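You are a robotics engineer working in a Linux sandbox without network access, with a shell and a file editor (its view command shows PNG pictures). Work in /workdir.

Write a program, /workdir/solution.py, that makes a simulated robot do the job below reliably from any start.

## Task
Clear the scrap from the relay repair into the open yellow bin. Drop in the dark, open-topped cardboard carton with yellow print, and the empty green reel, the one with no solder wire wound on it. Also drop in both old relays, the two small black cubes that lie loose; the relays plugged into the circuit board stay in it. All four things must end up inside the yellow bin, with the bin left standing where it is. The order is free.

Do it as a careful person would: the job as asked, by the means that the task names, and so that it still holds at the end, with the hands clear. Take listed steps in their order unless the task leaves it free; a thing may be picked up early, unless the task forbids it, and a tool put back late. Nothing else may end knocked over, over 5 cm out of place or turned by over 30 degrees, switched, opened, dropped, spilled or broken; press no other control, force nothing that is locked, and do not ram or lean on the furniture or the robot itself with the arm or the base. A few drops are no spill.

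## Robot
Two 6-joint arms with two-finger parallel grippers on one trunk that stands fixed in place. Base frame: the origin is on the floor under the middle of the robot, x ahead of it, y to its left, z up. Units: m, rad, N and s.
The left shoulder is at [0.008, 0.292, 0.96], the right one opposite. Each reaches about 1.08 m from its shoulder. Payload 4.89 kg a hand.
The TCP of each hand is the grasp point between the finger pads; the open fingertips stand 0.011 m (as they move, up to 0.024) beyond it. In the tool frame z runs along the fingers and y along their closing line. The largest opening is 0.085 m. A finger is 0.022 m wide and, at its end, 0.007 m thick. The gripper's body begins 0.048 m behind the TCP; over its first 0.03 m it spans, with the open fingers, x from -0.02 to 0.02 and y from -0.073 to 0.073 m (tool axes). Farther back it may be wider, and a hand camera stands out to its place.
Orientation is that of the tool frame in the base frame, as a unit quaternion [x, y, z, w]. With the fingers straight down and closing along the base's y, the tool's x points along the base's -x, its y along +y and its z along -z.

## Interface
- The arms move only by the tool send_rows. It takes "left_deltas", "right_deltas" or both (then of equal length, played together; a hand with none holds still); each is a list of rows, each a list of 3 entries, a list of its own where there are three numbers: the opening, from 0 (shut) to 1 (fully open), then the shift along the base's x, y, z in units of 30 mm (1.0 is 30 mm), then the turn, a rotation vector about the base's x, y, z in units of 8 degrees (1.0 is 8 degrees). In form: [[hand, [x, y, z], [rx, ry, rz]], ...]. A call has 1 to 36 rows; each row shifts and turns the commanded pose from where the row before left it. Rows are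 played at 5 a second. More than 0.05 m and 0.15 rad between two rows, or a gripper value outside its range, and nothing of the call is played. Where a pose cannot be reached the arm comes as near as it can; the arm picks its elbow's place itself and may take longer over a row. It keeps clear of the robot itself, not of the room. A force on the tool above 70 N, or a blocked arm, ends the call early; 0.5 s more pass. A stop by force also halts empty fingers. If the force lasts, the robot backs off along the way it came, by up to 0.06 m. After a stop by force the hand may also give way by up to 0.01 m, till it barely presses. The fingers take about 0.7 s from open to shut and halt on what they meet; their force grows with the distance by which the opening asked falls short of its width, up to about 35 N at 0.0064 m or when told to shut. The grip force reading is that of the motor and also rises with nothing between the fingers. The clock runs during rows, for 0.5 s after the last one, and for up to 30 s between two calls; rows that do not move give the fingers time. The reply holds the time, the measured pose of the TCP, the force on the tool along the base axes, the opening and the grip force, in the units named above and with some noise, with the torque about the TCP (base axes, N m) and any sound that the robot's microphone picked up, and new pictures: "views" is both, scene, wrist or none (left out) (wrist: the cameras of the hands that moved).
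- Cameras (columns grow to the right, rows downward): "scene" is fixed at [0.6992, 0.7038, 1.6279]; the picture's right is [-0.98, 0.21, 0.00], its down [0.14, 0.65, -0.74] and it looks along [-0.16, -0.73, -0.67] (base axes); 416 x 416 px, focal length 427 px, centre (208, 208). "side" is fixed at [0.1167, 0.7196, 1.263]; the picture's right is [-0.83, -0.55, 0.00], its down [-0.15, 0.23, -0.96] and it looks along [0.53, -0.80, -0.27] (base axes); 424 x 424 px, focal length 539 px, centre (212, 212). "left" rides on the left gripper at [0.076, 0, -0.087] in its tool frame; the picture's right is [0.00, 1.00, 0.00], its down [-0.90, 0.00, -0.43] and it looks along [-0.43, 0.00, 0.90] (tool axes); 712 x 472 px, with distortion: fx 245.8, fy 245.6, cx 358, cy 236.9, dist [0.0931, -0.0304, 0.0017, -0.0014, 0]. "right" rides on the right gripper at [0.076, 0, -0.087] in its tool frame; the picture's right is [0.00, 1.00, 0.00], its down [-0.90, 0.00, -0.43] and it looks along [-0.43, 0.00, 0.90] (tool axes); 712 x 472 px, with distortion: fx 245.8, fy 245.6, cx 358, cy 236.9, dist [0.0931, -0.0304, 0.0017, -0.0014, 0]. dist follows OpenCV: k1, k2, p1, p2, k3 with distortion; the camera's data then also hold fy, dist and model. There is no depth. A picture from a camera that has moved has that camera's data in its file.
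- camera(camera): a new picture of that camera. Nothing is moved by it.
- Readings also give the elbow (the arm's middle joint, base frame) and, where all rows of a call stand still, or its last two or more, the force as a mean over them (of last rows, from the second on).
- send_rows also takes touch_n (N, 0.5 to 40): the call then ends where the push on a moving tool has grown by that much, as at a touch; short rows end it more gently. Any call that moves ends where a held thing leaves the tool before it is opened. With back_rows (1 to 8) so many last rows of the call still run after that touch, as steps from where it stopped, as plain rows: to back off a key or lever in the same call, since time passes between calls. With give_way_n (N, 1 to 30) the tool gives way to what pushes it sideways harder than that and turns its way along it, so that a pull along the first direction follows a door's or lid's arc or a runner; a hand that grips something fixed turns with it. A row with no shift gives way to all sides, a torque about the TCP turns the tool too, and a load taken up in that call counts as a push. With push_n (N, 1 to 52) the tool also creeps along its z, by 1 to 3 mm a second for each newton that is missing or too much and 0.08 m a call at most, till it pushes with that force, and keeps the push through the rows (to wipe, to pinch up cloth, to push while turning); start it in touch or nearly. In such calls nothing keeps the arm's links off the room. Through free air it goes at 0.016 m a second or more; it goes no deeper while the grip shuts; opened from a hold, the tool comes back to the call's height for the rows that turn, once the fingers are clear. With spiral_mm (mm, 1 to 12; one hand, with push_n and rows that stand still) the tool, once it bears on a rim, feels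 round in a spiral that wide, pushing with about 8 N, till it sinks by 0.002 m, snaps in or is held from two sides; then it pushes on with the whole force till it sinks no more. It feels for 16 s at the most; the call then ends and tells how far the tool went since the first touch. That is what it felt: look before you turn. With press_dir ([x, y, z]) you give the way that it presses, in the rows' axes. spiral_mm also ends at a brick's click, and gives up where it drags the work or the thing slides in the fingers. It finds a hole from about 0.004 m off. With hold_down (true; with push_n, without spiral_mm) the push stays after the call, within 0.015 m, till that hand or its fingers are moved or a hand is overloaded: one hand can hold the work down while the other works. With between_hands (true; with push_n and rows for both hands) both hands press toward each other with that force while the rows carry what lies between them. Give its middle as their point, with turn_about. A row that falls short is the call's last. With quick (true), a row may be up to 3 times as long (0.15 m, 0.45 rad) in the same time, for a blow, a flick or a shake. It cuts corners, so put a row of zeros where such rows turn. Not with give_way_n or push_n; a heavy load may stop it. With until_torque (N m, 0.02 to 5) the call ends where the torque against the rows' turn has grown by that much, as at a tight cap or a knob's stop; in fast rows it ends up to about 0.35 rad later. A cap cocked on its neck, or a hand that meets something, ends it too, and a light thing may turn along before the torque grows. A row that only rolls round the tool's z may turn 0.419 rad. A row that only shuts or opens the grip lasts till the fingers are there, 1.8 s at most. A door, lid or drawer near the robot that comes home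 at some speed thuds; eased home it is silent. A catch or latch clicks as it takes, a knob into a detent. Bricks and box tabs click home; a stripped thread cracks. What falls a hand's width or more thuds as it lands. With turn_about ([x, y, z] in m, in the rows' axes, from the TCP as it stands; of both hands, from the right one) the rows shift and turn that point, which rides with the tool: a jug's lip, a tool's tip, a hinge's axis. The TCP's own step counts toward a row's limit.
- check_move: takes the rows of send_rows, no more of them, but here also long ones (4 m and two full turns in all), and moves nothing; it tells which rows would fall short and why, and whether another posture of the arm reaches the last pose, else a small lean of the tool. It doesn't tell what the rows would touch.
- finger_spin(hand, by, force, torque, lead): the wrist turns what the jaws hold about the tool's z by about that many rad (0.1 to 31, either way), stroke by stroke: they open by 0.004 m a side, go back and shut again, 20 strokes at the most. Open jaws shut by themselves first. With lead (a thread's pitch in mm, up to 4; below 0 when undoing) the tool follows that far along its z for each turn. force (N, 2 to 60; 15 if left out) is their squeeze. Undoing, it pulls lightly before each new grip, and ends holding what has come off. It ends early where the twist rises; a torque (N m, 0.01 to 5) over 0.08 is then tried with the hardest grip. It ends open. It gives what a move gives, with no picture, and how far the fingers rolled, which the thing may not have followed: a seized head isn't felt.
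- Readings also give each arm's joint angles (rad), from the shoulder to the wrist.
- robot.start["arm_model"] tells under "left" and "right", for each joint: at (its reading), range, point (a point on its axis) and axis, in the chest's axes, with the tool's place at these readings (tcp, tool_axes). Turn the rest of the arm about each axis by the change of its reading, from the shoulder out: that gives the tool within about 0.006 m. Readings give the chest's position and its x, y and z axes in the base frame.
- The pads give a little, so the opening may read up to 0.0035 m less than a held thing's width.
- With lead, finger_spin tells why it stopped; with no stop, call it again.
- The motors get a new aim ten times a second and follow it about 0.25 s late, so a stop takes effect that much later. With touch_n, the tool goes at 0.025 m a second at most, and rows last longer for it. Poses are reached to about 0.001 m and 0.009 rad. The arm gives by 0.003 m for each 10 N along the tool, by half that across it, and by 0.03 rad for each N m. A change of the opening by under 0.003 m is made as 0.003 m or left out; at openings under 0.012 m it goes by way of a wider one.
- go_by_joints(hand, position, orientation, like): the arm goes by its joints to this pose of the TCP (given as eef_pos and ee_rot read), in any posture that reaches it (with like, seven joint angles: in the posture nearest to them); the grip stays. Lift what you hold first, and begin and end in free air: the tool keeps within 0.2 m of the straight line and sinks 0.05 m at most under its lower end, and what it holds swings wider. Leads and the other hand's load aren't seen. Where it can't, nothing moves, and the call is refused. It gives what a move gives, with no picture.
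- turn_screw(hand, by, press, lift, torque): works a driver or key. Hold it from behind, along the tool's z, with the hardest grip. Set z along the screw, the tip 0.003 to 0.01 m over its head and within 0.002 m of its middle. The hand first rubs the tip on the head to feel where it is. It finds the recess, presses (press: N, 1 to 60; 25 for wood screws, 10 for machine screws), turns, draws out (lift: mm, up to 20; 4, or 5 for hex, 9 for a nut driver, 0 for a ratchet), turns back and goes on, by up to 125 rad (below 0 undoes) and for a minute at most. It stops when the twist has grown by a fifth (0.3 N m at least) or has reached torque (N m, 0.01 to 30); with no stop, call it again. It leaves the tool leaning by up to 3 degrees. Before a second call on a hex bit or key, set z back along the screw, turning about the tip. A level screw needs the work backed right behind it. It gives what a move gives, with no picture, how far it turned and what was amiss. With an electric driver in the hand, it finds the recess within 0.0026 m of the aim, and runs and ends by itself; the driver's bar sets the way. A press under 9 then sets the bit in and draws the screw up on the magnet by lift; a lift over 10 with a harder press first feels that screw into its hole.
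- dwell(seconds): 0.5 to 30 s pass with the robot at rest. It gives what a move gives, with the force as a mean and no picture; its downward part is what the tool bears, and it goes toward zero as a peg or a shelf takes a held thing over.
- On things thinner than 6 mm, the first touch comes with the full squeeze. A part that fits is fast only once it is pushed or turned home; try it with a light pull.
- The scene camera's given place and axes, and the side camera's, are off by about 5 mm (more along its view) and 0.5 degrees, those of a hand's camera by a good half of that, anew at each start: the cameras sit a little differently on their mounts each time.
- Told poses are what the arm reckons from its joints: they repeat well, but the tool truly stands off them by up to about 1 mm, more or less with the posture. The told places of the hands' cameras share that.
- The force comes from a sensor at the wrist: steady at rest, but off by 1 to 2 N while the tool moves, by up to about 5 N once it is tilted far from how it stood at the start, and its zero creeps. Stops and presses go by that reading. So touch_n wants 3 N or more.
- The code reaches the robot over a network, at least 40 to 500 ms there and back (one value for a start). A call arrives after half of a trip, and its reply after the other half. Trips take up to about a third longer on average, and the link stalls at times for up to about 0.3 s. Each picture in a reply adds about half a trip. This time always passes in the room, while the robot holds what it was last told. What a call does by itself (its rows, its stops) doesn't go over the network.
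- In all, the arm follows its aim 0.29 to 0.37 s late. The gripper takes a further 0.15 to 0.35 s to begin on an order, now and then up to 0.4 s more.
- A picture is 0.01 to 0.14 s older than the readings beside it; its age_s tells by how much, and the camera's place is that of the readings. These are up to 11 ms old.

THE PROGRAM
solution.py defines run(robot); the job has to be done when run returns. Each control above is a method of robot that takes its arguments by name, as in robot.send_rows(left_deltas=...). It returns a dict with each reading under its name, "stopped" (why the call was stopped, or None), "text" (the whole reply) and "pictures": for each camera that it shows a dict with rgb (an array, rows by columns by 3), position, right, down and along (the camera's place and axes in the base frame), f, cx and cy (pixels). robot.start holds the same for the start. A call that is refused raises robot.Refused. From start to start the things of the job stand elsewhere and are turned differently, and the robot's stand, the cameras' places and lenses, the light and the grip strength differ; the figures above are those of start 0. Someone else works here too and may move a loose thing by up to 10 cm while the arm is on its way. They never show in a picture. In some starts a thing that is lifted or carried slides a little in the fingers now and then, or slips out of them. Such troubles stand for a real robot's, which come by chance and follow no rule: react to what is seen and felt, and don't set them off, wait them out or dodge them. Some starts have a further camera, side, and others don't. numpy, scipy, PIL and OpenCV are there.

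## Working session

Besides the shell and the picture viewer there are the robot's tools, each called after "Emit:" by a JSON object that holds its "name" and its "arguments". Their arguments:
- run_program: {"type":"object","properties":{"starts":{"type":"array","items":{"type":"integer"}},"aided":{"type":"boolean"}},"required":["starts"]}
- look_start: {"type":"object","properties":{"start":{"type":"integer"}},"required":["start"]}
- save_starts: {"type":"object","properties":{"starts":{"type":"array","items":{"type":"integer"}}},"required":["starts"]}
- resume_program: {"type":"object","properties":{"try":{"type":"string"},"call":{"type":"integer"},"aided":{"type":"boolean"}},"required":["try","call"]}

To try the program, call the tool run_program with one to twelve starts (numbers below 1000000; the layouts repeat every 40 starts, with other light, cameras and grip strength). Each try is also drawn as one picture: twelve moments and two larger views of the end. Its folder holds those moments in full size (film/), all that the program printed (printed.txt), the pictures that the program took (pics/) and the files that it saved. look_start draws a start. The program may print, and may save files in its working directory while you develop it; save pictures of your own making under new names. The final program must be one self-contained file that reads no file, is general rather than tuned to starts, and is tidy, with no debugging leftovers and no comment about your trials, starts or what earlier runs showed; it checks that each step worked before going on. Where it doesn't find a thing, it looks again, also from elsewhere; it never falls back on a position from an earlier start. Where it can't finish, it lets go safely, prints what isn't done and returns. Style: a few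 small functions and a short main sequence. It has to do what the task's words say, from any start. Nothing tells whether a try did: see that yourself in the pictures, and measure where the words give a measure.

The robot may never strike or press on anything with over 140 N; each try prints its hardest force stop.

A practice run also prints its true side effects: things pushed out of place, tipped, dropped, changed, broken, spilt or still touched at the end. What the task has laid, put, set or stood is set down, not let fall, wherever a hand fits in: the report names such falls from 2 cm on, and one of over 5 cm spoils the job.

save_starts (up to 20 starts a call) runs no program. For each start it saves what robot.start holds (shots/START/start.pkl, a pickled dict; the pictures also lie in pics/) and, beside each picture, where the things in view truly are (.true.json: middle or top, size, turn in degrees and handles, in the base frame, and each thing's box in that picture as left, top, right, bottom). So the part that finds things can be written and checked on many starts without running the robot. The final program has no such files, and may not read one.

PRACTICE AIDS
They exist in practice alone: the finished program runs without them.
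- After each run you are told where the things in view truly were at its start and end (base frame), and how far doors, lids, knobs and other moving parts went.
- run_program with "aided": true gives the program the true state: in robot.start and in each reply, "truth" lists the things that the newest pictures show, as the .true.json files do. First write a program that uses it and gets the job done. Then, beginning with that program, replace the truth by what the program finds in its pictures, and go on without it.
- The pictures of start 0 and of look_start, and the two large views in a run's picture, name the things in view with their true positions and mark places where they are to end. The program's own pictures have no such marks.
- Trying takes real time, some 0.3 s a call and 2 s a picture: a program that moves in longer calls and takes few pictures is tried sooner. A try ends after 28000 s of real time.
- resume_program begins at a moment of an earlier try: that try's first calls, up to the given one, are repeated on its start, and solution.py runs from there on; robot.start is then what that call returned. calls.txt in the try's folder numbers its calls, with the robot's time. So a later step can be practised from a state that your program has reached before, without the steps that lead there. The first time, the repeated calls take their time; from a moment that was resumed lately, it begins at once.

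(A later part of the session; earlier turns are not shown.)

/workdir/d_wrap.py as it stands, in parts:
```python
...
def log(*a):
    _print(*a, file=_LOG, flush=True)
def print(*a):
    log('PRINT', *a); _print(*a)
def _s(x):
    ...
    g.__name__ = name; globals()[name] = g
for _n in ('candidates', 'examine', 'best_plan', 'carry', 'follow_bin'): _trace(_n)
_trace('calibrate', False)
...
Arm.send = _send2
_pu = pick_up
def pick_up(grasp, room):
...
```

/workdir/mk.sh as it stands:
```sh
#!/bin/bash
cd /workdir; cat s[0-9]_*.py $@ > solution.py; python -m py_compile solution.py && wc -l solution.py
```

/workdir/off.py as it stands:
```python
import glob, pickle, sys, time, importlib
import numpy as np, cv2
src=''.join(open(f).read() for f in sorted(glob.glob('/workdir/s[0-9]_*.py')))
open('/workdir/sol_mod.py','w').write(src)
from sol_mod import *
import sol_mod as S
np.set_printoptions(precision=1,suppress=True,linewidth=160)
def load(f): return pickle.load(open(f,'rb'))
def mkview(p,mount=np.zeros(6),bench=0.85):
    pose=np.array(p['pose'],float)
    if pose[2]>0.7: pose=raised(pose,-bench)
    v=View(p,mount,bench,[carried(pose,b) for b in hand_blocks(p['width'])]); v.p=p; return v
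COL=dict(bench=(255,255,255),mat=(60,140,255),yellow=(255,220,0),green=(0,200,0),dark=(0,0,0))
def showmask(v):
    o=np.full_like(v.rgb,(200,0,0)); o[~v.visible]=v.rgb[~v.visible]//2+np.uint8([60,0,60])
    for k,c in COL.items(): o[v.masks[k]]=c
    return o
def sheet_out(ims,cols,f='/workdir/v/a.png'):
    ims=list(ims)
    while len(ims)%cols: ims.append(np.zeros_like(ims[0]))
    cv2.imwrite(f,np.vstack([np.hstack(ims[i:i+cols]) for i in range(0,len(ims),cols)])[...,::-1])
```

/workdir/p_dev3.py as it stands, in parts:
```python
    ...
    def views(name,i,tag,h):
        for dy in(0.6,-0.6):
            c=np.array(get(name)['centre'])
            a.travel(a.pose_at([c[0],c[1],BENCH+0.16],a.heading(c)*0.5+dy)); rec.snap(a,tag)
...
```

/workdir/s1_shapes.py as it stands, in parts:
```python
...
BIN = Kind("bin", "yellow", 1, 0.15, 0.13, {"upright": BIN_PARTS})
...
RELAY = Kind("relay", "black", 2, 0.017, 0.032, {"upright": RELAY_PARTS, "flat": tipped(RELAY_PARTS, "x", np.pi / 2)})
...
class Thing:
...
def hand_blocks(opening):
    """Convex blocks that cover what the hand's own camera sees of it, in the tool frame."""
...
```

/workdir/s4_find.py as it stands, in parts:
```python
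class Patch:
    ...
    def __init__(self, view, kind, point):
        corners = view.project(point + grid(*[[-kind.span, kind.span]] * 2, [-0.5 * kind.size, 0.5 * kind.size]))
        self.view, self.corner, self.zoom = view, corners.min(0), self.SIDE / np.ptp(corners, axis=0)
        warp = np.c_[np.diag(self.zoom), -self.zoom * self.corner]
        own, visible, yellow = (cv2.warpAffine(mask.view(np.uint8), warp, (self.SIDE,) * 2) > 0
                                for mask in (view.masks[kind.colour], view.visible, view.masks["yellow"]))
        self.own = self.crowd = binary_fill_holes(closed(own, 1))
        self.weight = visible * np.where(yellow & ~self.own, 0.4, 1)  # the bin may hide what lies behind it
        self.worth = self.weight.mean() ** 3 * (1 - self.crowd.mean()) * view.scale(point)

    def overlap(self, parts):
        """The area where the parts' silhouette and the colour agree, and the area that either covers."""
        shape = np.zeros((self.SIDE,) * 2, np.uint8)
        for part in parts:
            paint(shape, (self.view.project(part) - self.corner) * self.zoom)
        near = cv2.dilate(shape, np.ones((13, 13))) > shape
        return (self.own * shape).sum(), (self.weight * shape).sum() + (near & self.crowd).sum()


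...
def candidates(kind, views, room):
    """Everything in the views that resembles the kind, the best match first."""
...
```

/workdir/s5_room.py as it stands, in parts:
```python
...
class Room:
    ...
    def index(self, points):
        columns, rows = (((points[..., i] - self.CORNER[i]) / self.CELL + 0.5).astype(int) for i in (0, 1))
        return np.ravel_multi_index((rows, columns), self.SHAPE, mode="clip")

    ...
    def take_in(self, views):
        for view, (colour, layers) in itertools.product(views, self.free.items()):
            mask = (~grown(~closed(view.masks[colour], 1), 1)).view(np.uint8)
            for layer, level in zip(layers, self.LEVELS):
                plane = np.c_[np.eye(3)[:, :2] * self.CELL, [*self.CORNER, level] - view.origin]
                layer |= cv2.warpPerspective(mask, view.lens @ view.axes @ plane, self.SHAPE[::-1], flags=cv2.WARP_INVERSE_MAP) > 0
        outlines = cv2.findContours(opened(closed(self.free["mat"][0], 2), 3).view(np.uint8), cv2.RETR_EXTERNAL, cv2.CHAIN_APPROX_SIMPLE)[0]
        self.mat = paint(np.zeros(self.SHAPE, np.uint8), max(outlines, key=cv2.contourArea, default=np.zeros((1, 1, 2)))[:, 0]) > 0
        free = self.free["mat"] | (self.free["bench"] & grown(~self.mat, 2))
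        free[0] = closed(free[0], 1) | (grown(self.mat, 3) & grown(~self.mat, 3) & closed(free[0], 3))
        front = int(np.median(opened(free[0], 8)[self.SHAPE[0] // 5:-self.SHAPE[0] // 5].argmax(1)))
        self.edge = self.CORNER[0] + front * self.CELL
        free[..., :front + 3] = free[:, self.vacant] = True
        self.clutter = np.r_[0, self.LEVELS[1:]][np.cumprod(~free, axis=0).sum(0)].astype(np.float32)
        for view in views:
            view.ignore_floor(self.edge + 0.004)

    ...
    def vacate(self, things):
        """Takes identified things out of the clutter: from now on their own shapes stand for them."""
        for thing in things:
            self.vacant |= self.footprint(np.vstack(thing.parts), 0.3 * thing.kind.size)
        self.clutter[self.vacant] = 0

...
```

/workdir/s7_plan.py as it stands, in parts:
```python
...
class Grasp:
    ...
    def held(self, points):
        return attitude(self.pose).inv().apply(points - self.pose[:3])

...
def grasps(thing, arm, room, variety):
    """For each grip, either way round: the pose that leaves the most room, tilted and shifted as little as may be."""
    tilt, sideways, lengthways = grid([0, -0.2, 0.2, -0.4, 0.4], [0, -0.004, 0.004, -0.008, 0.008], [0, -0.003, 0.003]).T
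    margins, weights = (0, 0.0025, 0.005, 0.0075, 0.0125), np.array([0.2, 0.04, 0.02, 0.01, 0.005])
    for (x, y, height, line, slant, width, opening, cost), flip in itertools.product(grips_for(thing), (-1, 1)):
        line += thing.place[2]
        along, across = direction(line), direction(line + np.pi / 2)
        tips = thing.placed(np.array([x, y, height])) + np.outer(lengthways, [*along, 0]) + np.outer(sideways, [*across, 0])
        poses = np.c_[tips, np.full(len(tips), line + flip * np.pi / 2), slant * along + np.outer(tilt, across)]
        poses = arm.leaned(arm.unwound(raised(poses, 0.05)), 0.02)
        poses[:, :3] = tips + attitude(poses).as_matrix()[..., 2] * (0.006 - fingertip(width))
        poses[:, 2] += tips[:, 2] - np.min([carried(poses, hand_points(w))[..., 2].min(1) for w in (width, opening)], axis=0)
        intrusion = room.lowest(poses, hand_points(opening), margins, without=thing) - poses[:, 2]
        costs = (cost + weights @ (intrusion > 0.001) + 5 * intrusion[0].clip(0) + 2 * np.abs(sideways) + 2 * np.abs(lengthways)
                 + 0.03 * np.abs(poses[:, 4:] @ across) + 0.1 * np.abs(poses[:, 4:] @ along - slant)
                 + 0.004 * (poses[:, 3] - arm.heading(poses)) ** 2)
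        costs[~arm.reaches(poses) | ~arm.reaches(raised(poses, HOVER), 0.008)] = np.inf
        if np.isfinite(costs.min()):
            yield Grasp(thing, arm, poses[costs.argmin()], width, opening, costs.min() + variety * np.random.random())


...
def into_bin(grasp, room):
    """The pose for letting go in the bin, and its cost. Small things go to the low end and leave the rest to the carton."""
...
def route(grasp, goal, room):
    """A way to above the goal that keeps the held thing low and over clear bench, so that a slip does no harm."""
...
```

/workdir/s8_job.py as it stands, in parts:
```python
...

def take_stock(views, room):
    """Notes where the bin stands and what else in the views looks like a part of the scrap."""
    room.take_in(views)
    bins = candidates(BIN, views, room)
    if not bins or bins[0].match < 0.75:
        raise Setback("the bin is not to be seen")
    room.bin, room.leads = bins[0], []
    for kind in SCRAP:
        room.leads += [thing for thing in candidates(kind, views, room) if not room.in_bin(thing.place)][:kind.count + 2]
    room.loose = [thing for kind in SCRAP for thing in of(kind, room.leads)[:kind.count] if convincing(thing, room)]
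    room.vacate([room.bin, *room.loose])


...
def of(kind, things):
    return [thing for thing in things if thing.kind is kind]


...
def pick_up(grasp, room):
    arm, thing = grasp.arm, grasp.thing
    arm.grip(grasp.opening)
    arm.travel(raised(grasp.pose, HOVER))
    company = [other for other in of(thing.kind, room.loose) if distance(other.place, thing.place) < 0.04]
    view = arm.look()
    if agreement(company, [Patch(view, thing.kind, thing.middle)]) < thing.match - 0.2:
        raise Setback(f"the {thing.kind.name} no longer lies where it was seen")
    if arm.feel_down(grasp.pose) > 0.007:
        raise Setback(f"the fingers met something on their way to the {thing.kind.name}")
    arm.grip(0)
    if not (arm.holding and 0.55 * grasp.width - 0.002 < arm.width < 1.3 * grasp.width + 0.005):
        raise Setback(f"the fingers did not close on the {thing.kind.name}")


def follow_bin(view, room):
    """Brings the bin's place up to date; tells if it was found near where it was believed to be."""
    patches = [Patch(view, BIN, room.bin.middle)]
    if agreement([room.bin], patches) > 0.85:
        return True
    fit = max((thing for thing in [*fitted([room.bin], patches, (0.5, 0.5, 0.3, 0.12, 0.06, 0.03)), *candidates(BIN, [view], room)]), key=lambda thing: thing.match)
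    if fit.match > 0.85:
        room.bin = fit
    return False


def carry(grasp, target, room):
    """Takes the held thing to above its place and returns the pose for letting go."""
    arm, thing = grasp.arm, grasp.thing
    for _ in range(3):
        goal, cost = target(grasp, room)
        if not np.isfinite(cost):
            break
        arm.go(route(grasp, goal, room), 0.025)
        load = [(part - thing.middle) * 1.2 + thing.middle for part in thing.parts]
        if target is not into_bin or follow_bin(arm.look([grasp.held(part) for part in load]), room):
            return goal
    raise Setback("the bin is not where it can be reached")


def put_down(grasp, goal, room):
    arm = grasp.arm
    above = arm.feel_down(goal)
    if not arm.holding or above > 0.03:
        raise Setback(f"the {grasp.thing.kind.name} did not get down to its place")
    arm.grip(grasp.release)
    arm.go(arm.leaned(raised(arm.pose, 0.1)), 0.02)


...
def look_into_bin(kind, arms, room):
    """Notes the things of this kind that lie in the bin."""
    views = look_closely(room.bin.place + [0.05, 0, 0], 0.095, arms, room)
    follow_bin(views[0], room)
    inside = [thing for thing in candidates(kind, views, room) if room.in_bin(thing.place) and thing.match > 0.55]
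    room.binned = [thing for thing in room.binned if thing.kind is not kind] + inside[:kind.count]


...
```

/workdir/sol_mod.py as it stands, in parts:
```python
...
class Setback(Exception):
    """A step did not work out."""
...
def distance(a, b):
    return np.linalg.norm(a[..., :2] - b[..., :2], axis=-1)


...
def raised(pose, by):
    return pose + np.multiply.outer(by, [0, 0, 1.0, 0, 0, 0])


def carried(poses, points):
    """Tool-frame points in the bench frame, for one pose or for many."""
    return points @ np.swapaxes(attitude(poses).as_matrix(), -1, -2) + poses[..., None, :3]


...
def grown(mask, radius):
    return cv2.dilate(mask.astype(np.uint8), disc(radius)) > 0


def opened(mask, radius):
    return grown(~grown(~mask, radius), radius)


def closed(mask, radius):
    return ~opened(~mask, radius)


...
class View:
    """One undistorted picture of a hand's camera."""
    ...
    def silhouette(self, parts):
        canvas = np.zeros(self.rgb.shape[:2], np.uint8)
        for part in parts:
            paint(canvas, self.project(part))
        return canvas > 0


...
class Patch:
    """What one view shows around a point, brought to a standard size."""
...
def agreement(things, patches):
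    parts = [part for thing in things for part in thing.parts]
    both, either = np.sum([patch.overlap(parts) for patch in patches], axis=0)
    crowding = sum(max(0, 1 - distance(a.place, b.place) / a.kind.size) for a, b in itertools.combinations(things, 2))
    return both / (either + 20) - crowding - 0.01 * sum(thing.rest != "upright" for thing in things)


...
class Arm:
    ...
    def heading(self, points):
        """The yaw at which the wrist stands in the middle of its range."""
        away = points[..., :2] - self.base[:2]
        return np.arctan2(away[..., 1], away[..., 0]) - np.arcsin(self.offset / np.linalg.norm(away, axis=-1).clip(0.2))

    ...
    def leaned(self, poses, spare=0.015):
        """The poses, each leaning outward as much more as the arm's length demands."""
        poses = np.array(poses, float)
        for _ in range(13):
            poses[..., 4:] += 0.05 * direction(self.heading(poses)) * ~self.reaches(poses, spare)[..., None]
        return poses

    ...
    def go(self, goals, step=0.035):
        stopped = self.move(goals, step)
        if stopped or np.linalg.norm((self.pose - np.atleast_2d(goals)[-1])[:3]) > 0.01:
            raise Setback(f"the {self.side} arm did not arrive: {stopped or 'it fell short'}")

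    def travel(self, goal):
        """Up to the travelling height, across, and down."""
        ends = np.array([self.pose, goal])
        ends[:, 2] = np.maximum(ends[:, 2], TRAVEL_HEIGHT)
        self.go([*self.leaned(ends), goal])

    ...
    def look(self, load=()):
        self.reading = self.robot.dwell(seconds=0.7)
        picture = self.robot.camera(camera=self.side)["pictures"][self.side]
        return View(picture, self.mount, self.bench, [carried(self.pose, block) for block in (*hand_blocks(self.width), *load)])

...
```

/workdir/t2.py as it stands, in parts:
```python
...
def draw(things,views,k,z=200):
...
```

```bash
cd /workdir && cut -c1-220 runs/008_start1/log.txt | sed -n '11,62p'; grep -n "hover" runs/008_start*/log.txt
```

```text
calibrate  -> [[[-0.001  0.002 -0.006  0.002 -0.001  0.002]
 [-0.002  0.001  0.004  0.001  0.007  0.008]], -0.009854859535658567] 2.7s
candidates [bin, [v0, v1, v2, v3, v4, v5], ] -> [bin/upright(0.5335,0.3054,110|0.95)] 0.3s
candidates [relay, [v0, v1, v2, v3, v4, v5], ] -> [relay/upright(0.7952,-0.0527,174|0.91), relay/upright(0.8141,-0.0538,138|0.91), relay/flat(0.8713,-0.1082,89|0.72), relay/upright(0.8129,-0.3807,76|0.63), relay/upright(
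candidates [reel, [v0, v1, v2, v3, v4, v5], ] -> [reel/upright(0.5535,0.0574,45|0.90), reel/on its rim(0.8935,0.1739,42|0.61)] 0.4s
candidates [carton, [v0, v1, v2, v3, v4, v5], ] -> [carton/upright(0.5102,-0.2075,124|0.95), carton/upright(0.9135,0.4319,-179|0.78), carton/upright(0.9290,-0.5038,4|0.74), carton/on its side(1.0490,0.3069,-134|0.77), ca
  send left 3 {} [ 0.796 -0.052  0.161  0.084  0.098 -0.038] w 0.0851 F [0.4, 0.2, 0.3]  
  look v10 left [ 0.796 -0.052  0.161  0.084  0.098 -0.038] t 63.8
  look v11 left [ 0.796 -0.053  0.161 -0.912  0.093 -0.037] t 67.6
candidates [relay, [v10, v11], ] -> [relay/upright(0.7953,-0.0536,175|0.89), relay/upright(0.8143,-0.0547,149|0.89), relay/upright(0.8598,-0.3307,0|0.79), relay/upright(0.8811,-0.3308,2|0.79), relay/upright(0.5583,-0.236
examine [relay, [ 0.795 -0.053  3.028], [right, left], ] -> [relay/upright(0.7953,-0.0536,175|0.89), relay/upright(0.8143,-0.0547,149|0.89)] 1.4s
best_plan [[relay/upright(0.7953,-0.0536,175|0.89), relay/upright(0.8143,-0.0547,149|0.89)], [right, left], , 0.0] -> [Grasp[left relay/upright(0.8143,-0.0547,149|0.89) [ 0.818 -0.061  0.032 -0.537  0.092 -0.04 ] c0.041]
  send left 3 {} [ 0.796 -0.053  0.161 -0.912  0.093 -0.037] w 0.0323 F [0.1, 0.2, 0.0]  
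  look v12 left [ 0.818 -0.061  0.087 -0.543  0.088 -0.043] t 76.4
  hover agreement 0.84 vs 0.89
  send left 12 {'touch_n': 5} [ 0.818 -0.06   0.032 -0.535  0.091 -0.033] w 0.0323 F [0.0, -0.4, -0.2]  
  send left 3 {} [ 0.818 -0.06   0.032 -0.535  0.091 -0.033] w 0.0171 F [0.1, -0.7, 0.1]  
  look v13 left [ 0.494  0.344  0.142  0.351 -0.08   0.234] t 93.0
candidates [bin, [v13], ] -> [bin/upright(0.5660,0.2761,-68|0.72)] 0.2s
follow_bin [v13, ] -> False 0.2s
  look v14 left [ 0.494  0.344  0.143  0.351 -0.08   0.234] t 100.8
candidates [bin, [v14], ] -> [bin/upright(0.5608,0.2835,-70|0.73)] 0.1s
follow_bin [v14, ] -> False 0.1s
  look v15 left [ 0.494  0.344  0.142  0.354 -0.088  0.231] t 108.5
candidates [bin, [v15], ] -> [bin/upright(0.5666,0.2783,-68|0.75)] 0.1s
follow_bin [v15, ] -> False 0.1s
PRINT Setback: the bin is not where it can be reached
  send left 26 {'touch_n': 5} [ 0.495  0.344  0.033  0.354 -0.088  0.231] w 0.0171 F [0.2, -0.1, 1.0] STOP stopped in row 25 (left hand): the force on the tool changed by as much as was asked; the commanded pose now lies
  send left 3 {} [ 0.495  0.344  0.035  0.354 -0.09   0.23 ] w 0.0319 F [0.1, 0.2, -0.4]  
  send left 3 {} [ 0.584  0.306  0.18   0.537 -0.003 -0.003] w 0.0847 F [-0.4, 0.2, -0.2]  
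  look v16 left [ 0.584  0.306  0.18   0.537 -0.003 -0.003] t 124.7
  look v17 left [ 0.583  0.306  0.18  -0.46  -0.001  0.002] t 128.5
follow_bin [v16, ] -> True 0.0s
candidates [relay, [v16, v17], ] -> [relay/upright(0.4839,0.3439,24|0.88), relay/upright(0.8702,0.4068,88|0.83), relay/upright(0.8695,0.4265,97|0.83), relay/flat(0.8039,0.4837,79|0.60), relay/upright(0.7856,0.4975,-3|0.6
  send right 3 {} [ 0.795 -0.054  0.161  0.795  0.001  0.003] w 0.0851 F [0.2, -0.5, 0.3]  
  look v18 right [ 0.795 -0.054  0.161  0.795  0.001  0.003] t 140.3
  look v19 right [ 0.795 -0.054  0.161 -0.196 -0.002 -0.004] t 144.2
candidates [relay, [v18, v19], ] -> [relay/upright(0.8624,-0.3281,0|0.89), relay/upright(0.8817,-0.3282,1|0.89), relay/upright(0.7935,-0.0530,-14|0.86), relay/flat(0.8707,-0.1089,22|0.72), relay/upright(0.9011,-0.0820,45
examine [relay, [ 0.795 -0.054  3.052], [right, left], ] -> [relay/upright(0.7935,-0.0530,-14|0.86)] 1.4s
best_plan [[relay/upright(0.7935,-0.0530,-14|0.86)], [right, left], , 0.0] -> [Grasp[right relay/upright(0.7935,-0.0530,-14|0.86) [ 0.793 -0.053  0.03   1.323  0.     0.   ] c0.009], into_bin] 1.6s
  send right 3 {} [ 0.795 -0.054  0.161 -0.196 -0.002 -0.004] w 0.0315 F [-0.4, 0.1, 0.2]  
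  look v20 right [ 0.793 -0.053  0.086  1.317  0.     0.   ] t 154.1
  hover agreement 0.78 vs 0.86
  send right 12 {'touch_n': 5} [ 0.794 -0.052  0.031  1.327  0.     0.   ] w 0.0315 F [-0.2, -0.2, 0.2]  
  send right 3 {} [ 0.794 -0.052  0.031  1.327  0.     0.   ] w 0.0175 F [-0.3, -0.1, 0.4]  
  look v21 right [0.542 0.358 0.143 0.354 0.161 0.192] t 170.5
candidates [bin, [v21], ] -> [] 0.1s
follow_bin [v21, ] -> False 0.1s
  look v22 right [0.544 0.359 0.143 0.354 0.161 0.192] t 178.2
candidates [bin, [v22], ] -> [] 0.1s
follow_bin [v22, ] -> False 0.2s
  look v23 right [0.544 0.359 0.143 0.345 0.163 0.189] t 185.9
runs/008_start1/log.txt:25:  hover agreement 0.84 vs 0.89
runs/008_start1/log.txt:53:  hover agreement 0.78 vs 0.86
runs/008_start1/log.txt:81:  hover agreement 0.91 vs 0.92
runs/008_start1/log.txt:109:  hover agreement 0.9 vs 0.93
runs/008_start3/log.txt:25:  hover agreement 0.64 vs 0.87
runs/008_start3/log.txt:35:  hover agreement 0.69 vs 0.86
runs/008_start3/log.txt:63:  hover agreement 0.79 vs 0.91
runs/008_start3/log.txt:91:  hover agreement 0.87 vs 0.92
runs/008_start3/log.txt:119:  hover agreement 0.86 vs 0.88
```

View /workdir/runs/008_start1/film.png

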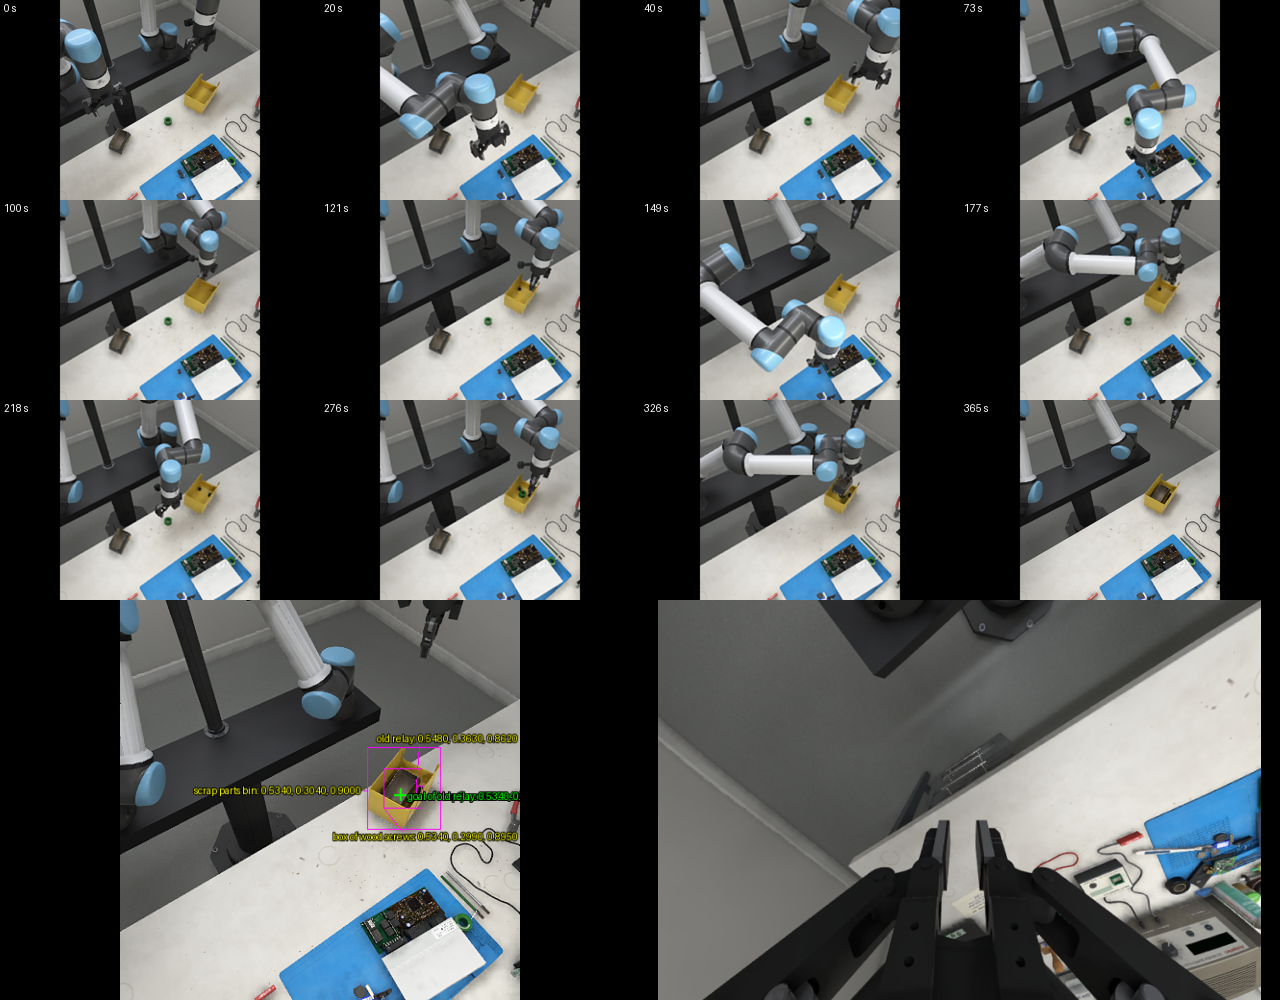

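```bash
cd /workdir && cat >> off.py <<'E'
def snapview(f):
    p=load(f); pose=raised(np.array(p['pose'],float),-p['bench'])
    v=View(p,p['mount'],p['bench'],[carried(pose,b) for b in (*hand_blocks(p['width']),*p['load'])]); v.p=p; return v
def snaps(d,ns): return [snapview(glob.glob(f'{d}/snap_{n:03d}_*')[0]) for n in ns]
def outline(v,things,im=None,col=(255,0,255)):
    im=v.rgb.copy() if im is None else im
    for t in things:
        s=v.silhouette(t.parts); im[grown(s,1)&~s]=col
    return im
E
grep -n "look v1[2-4]\|examine" runs/008_start3/log.txt | head; cat > t2b.py <<'E'
from off import *
b=Thing(BIN,'upright',np.array([0.5335,0.3054,np.radians(110)]))
ims=[]
for v in snaps('runs/008_start1',[13,21,29]):
    p=Patch(v,BIN,b.middle); print(agreement([b],[p]),p.corner,p.zoom)
    ims+=[outline(v,[b]),showmask(v)]
sheet_out([cv2.resize(i,None,fx=0.7,fy=0.7,interpolation=cv2.INTER_AREA) for i in ims],2)
E
python t2b.py
```

```text
21:examine [relay, [0.894 0.048 2.968], [right, left], ] -> [relay/upright(0.9123,0.0472,-43|0.87), relay/upright(0.8936,0.0493,0|0.87)] 1.1s
24:  look v12 right [ 0.888  0.051  0.092  1.569  0.377 -0.059] t 98.7
28:  look v13 right [0.912 0.047 0.169 0.864 0.425 0.158] t 108.5
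29:  look v14 right [ 0.912  0.047  0.169 -0.138  0.419  0.159] t 113.7
31:examine [relay, [ 0.912  0.047 -0.752], [right, left], ] -> [relay/upright(0.9136,0.0471,146|0.86), relay/upright(0.8951,0.0483,169|0.86)] 2.6s
59:examine [relay, [0.914 0.047 2.556], [right, left], ] -> [relay/upright(0.9143,0.0477,-43|0.91)] 2.9s
87:examine [reel, [ 0.768  0.177 -0.2  ], [right, left], ] -> [reel/upright(0.7667,0.1774,-23|0.92)] 0.9s
115:examine [carton, [ 0.766 -0.403  1.708], [right, left], ] -> [carton/upright(0.7681,-0.4032,98|0.88)] 2.0s
0.7941888619854721 [-634.3 -486.1] [0.1 0.1]
0.425531914893617 [-6018.3 -6211.6] [0. 0.]
0.3076923076923077 [-6970.5 -5673.8] [0. 0.]
```

View /workdir/v/a.png

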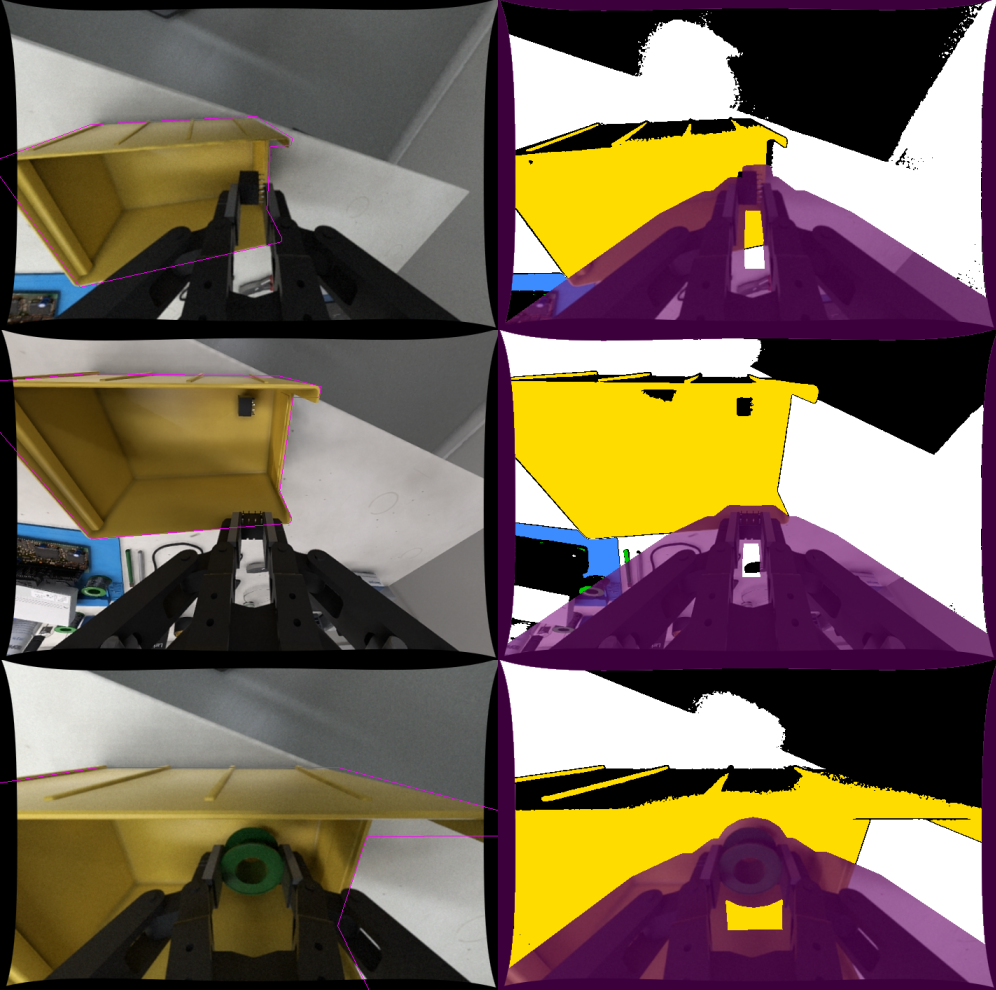

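```bash
cd /workdir && grep -n "calibrate" -A1 runs/008_start3/log.txt; grep -n "look v1[0-5]\|best_plan" runs/008_start3/log.txt | cut -c1-250 | head -12; cat > t2b.py <<'E'
from t2 import *
th=[Thing(RELAY,'upright',np.array([0.9123,0.0472,np.radians(-43)]),0.003),Thing(RELAY,'upright',np.array([0.8936,0.0493,0]),0.003)]
vs=snaps('runs/008_start3',[10,11,12,13,14,15])
ims=draw(th,vs,RELAY,260)
sheet_out(ims,6)
E
python t2b.py
```

```text
11:calibrate  -> [[[ 0.003 -0.003 -0.001 -0.003  0.002 -0.004]
12- [ 0.001 -0.001  0.004 -0.005  0.001 -0.002]], -0.011497557949909698] 1.7s
18:  look v10 left [ 0.895  0.049  0.166  0.228  0.236 -0.074] t 74.4
19:  look v11 left [ 0.893  0.047  0.166 -0.768  0.243 -0.068] t 79.4
22:best_plan [[relay/upright(0.9123,0.0472,-43|0.87), relay/upright(0.8936,0.0493,0|0.87)], [right, left], , 0.0] -> [Grasp[right relay/upright(0.8936,0.0493,0|0.87) [ 0.887  0.05   0.037  1.571  0.373 -0.055] c0.045], into_bin] 1.9s
24:  look v12 right [ 0.888  0.051  0.092  1.569  0.377 -0.059] t 98.7
28:  look v13 right [0.912 0.047 0.169 0.864 0.425 0.158] t 108.5
29:  look v14 right [ 0.912  0.047  0.169 -0.138  0.419  0.159] t 113.7
32:best_plan [[relay/upright(0.9136,0.0471,146|0.86), relay/upright(0.8951,0.0483,169|0.86)], [right, left], , 0.0] -> [Grasp[right relay/upright(0.8951,0.0483,169|0.86) [ 0.888  0.049  0.037  1.385  0.383 -0.034] c0.048], into_bin] 3.4s
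34:  look v15 right [ 0.889  0.049  0.092  1.386  0.38  -0.035] t 128.7
60:best_plan [[relay/upright(0.9143,0.0477,-43|0.91)], [right, left], , 0.0] -> [Grasp[right relay/upright(0.9143,0.0477,-43|0.91) [0.904 0.037 0.033 0.819 0.273 0.292] c0.034], into_bin] 2.9s
88:best_plan [[reel/upright(0.7667,0.1774,-23|0.92)], [right, left], , 0.0] -> [Grasp[left reel/upright(0.7667,0.1774,-23|0.92) [ 0.767  0.177  0.027 -0.007  0.     0.   ] c0.000], into_bin] 2.7s
116:best_plan [[carton/upright(0.7681,-0.4032,98|0.88)], [right, left], , 0.0] -> [Grasp[right carton/upright(0.7681,-0.4032,98|0.88) [ 0.775 -0.451  0.052  0.137  0.03  -0.218] c0.001], into_bin] 2.1s
```

View /workdir/v/a.png

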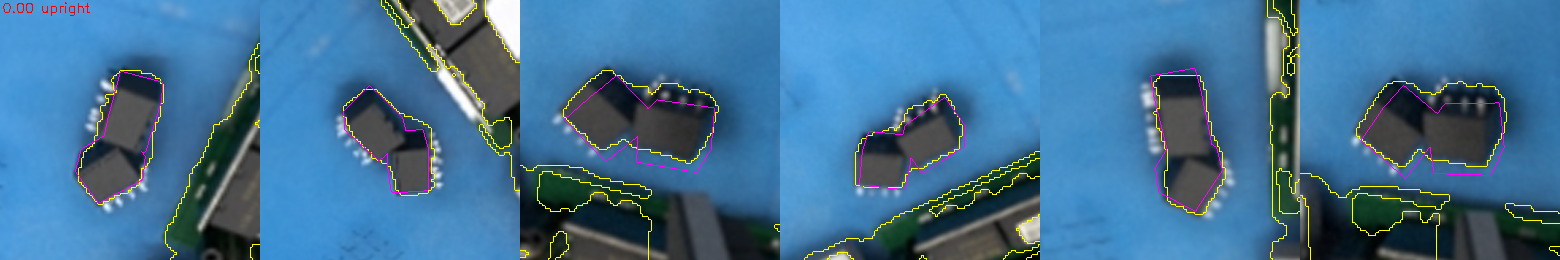

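```bash
cd /workdir && sed -n '34,38p;62,66p' runs/008_start3/log.txt | cut -c1-200; python - <<'E'
s=open('s7_plan.py').read()
s=s.replace('''        costs = (cost + weights''','''        askew = np.abs(poses[:, 4:] @ along - slant)
        costs = (cost + weights''')
s=s.replace("0.1 * np.abs(poses[:, 4:] @ along - slant)\n","0.1 * askew + (askew - 0.17).clip(0)\n")
open('s7_plan.py','w').write(s)

s=open('s4_find.py').read()
s=s.replace('''[-0.5 * kind.size, 0.5 * kind.size]))
''','''[-0.5 * kind.size, 0.5 * kind.size]))
        corners = corners.clip(-30, np.add(view.visible.shape[::-1], 30))
''')
s=s.replace("self.SIDE / np.ptp(corners, axis=0)","self.SIDE / np.ptp(corners, axis=0).clip(1)")
s=s.replace('''        own, visible, yellow = (cv2.warpAffine(mask.view(np.uint8), warp, (self.SIDE,) * 2) > 0
                                for mask in (view.masks[kind.colour], view.visible, view.masks["yellow"]))
        self.own = self.crowd = binary_fill_holes(closed(own, 1))
        self.weight = visible * np.where(yellow & ~self.own, 0.4, 1)  # the bin may hide what lies behind it
''','''        doubt = view.masks["dark" if kind is BIN else "yellow"]  # glare and scrap may hide the bin; the bin may hide the scrap
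        own, visible, doubt = (cv2.warpAffine(mask.view(np.uint8), warp, (self.SIDE,) * 2) > 0
                               for mask in (view.masks[kind.colour], view.visible, doubt))
        self.own = binary_fill_holes(closed(own, 1))
        self.weight = visible * np.where(doubt & ~self.own, 0.4, 1)
''').replace("self.crowd","self.own")
s=s.replace("(self.own * shape).sum(), (self.weight * shape).sum()","(self.own * self.weight * shape).sum(), (self.weight * shape).sum()")
open('s4_find.py','w').write(s)

s=open('s5_room.py').read()
s=s.replace('''        front = int(np.median(opened(free[0], 8)[self.SHAPE[0] // 5:-self.SHAPE[0] // 5].argmax(1)))
        self.edge = self.CORNER[0] + front * self.CELL
        free[..., :front + 3] = free[:, self.vacant] = True
''','''        if self.bin is None:
            front = int(np.median(opened(free[0], 8)[self.SHAPE[0] // 5:-self.SHAPE[0] // 5].argmax(1)))
            self.edge, self.vacant[:, :front + 3] = self.CORNER[0] + front * self.CELL, True
        free[:, self.vacant] = True
''')
open('s5_room.py','w').write(s)

s=open('s8_job.py').read()
s=s.replace('''def take_stock(views, room):
    """Notes where the bin stands and what else in the views looks like a part of the scrap."""
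    room.take_in(views)
    bins = candidates(BIN, views, room)
    if not bins or bins[0].match < 0.75:
        raise Setback("the bin is not to be seen")
    room.bin, room.leads = bins[0], []
''','''def find_bin(views, room):
    bins = candidates(BIN, views, room)
    if not bins or bins[0].match < 0.8:
        raise Setback("the bin is not to be seen")
    room.bin = bins[0]
    room.vacate(bins[:1])


def bin_in_place(views, room):
    return agreement([room.bin], [Patch(view, BIN, room.bin.middle) for view in views]) > 0.8


def take_stock(views, room):
    """Notes where the bin stands and what else in the views looks like a part of the scrap."""
    room.take_in(views)
    find_bin(views, room)
    room.leads = []
''').replace("room.vacate([room.bin, *room.loose])","room.vacate(room.loose)")
a=s.index("def follow_bin"); b=s.index("def put_down")
s=s[:a]+'''def carry(grasp, target, room):
    """Takes the held thing to above its place and returns the pose for letting go."""
    arm, thing = grasp.arm, grasp.thing
    load = [grasp.held((part - thing.middle) * 1.2 + thing.middle) for part in thing.parts]
    goal, _ = target(grasp, room)
    arm.go(route(grasp, goal, room), 0.025)
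    if target is into_bin and not bin_in_place([arm.look(load)], room):
        arm.travel(arm.leaned(np.r_[room.bin.place[:2] + [0.05, 0], 0.25, arm.heading(room.bin.place), 0, 0]))
        find_bin([arm.look(load)], room)
        goal, cost = into_bin(grasp, room)
        if not np.isfinite(cost):
            raise Setback("the bin is out of reach")
        arm.travel(arm.leaned(raised(goal, 0.12)))
    return goal


'''+s[b:]
s=s.replace('''    follow_bin(views[0], room)
''','''    if not bin_in_place(views, room):
        find_bin(views, room)
''')
s=s.replace('''    company = [other for other in of(thing.kind, room.loose) if distance(other.place, thing.place) < 0.04]
    view = arm.look()
    if agreement(company, [Patch(view, thing.kind, thing.middle)]) < thing.match - 0.2:
''','''    company = [other for other in of(thing.kind, room.loose) if other is not thing and distance(other.place, thing.place) < 0.04]
    seen = fitted([thing, *company], [Patch(arm.look(), thing.kind, thing.middle)], (0.5, 0.5, 0.2))[0]
    if seen.match < thing.match - 0.2 or distance(seen.place, thing.place) > 0.0045 + 0.05 * thing.kind.size:
''')
open('s8_job.py','w').write(s)
s=open('d_wrap.py').read()
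s=s.replace("'follow_bin'","'bin_in_place'")
a=s.index("_pu = pick_up")
s=s[:a]+'''_fit = fitted
def fitted(things, patches, steps):
    r = _fit(things, patches, steps)
    if steps == (0.5, 0.5, 0.2): log('  hover', _s(things), '->', _s(r), 'shift', round(1000 * distance(r[0].place, things[0].place), 1))
    return r
def bin_in_place(views, room, _f=bin_in_place):
    log('  binagree', round(agreement([room.bin], [Patch(view, BIN, room.bin.middle) for view in views]), 2)); return _f(views, room)
'''
open('d_wrap.py','w').write(s)
E
./mk.sh d_wrap.py; cat > t2b.py <<'E'
from off import *
for d,b in (('runs/008_start1',[0.5335,0.3054,110]),('runs/008_start3',[0.657,0.18,-88])):
    b=Thing(BIN,'upright',np.array([b[0],b[1],np.radians(b[2])]))
    for f in sorted(glob.glob(d+'/snap*')):
        if load(f)['load']:
            v=snapview(f); print(f[-14:], [round(agreement([replace(b,place=b.place+o)],[Patch(v,BIN,b.middle)]),2) for o in ([0,0,0],[.01,0,0],[0,.01,0],[-.02,0,0],[0,-.02,0])])
E
python t2b.py | awk 'NR%3==1'
```

```text
  look v15 right [ 0.889  0.049  0.092  1.386  0.38  -0.035] t 128.7
  hover agreement 0.69 vs 0.86
  send right 11 {'touch_n': 5} [ 0.887  0.049  0.037  1.386  0.38  -0.035] w 0.032 F [0.6, -0.9, 1.6]  
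  send right 3 {} [ 0.887  0.049  0.04   1.386  0.384 -0.034] w 0.0183 F [0.5, -1.0, 5.9]  
  look v16 right [ 0.687  0.131  0.146  0.045  0.14  -0.325] t 147.2
  look v23 right [0.905 0.037 0.087 0.816 0.266 0.293] t 231.6
  hover agreement 0.79 vs 0.91
  send right 11 {'touch_n': 5} [0.904 0.036 0.033 0.819 0.276 0.291] w 0.032 F [-0.2, -1.0, 1.6]  
  send right 3 {} [0.904 0.036 0.033 0.819 0.276 0.291] w 0.0175 F [-0.3, -1.1, 1.9]  
  look v24 right [ 0.636  0.125  0.142  0.046  0.008 -0.247] t 246.2
987 solution.py
p_013_left.pkl [np.float64(0.9), np.float64(0.9), np.float64(0.81), np.float64(0.7), np.float64(0.76)]
_021_right.pkl [np.float64(0.96), np.float64(0.88), np.float64(0.89), np.float64(0.71), np.float64(0.82)]
p_029_left.pkl [np.float64(0.83), np.float64(0.73), np.float64(0.82), np.float64(0.61), np.float64(0.73)]
_037_right.pkl [np.float64(0.84), np.float64(0.8), np.float64(0.74), np.float64(0.52), np.float64(0.55)]
_016_right.pkl [np.float64(0.96), np.float64(0.86), np.float64(0.93), np.float64(0.71), np.float64(0.89)]
_024_right.pkl [np.float64(0.89), np.float64(0.89), np.float64(0.84), np.float64(0.71), np.float64(0.71)]
p_032_left.pkl [np.float64(0.82), np.float64(0.76), np.float64(0.8), np.float64(0.63), np.float64(0.78)]
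_040_right.pkl [np.float64(0.83), np.float64(0.76), np.float64(0.73), np.float64(0.51), np.float64(0.61)]
```

```bash
cd /workdir && sed -i 's/for view in views\]) > 0.8$/for view in views]) > 0.75/' s8_job.py && ./mk.sh d_wrap.py && cat > rs.py <<'E'
import sys,glob,re
# short digest of the dev logs of a run
for d in sorted(glob.glob(f'runs/{sys.argv[1]}_*'),key=lambda d:int(d.split('start')[1])):
    L=open(d+'/log.txt').read().split('\n')
    bench=[re.search(r'\]\], (\S+)\]',l).group(1)[:7] for l in L if re.search(r'\]\], (-?0\.\d+)\]',l) and 'Grasp' not in l]
    print(d,'bench',bench,'hover',[l.split('shift ')[1]+'/'+l.split('->')[1].split('|')[1][:4] for l in L if 'hover' in l],'bin',[l.split()[-1] for l in L if 'binagree' in l])
    print('   exam',[re.findall(r'\|(\d\.\d\d)',l.split('->')[1]) for l in L if l.startswith('examine')],'plan',[(re.search(r'Grasp\[(\w)',l).group(1)+re.search(r' c(\d\.\d+)',l).group(1)+('H' if 'nearer' in l else '')) for l in L if l.startswith('best_plan')])
    for l in L:
        if 'STOP' in l and ('touch_n' not in l or 'changed by as much' not in l): print('     ',l[:110],l.split('STOP')[1][:110])
E
```

```text
987 solution.py
```

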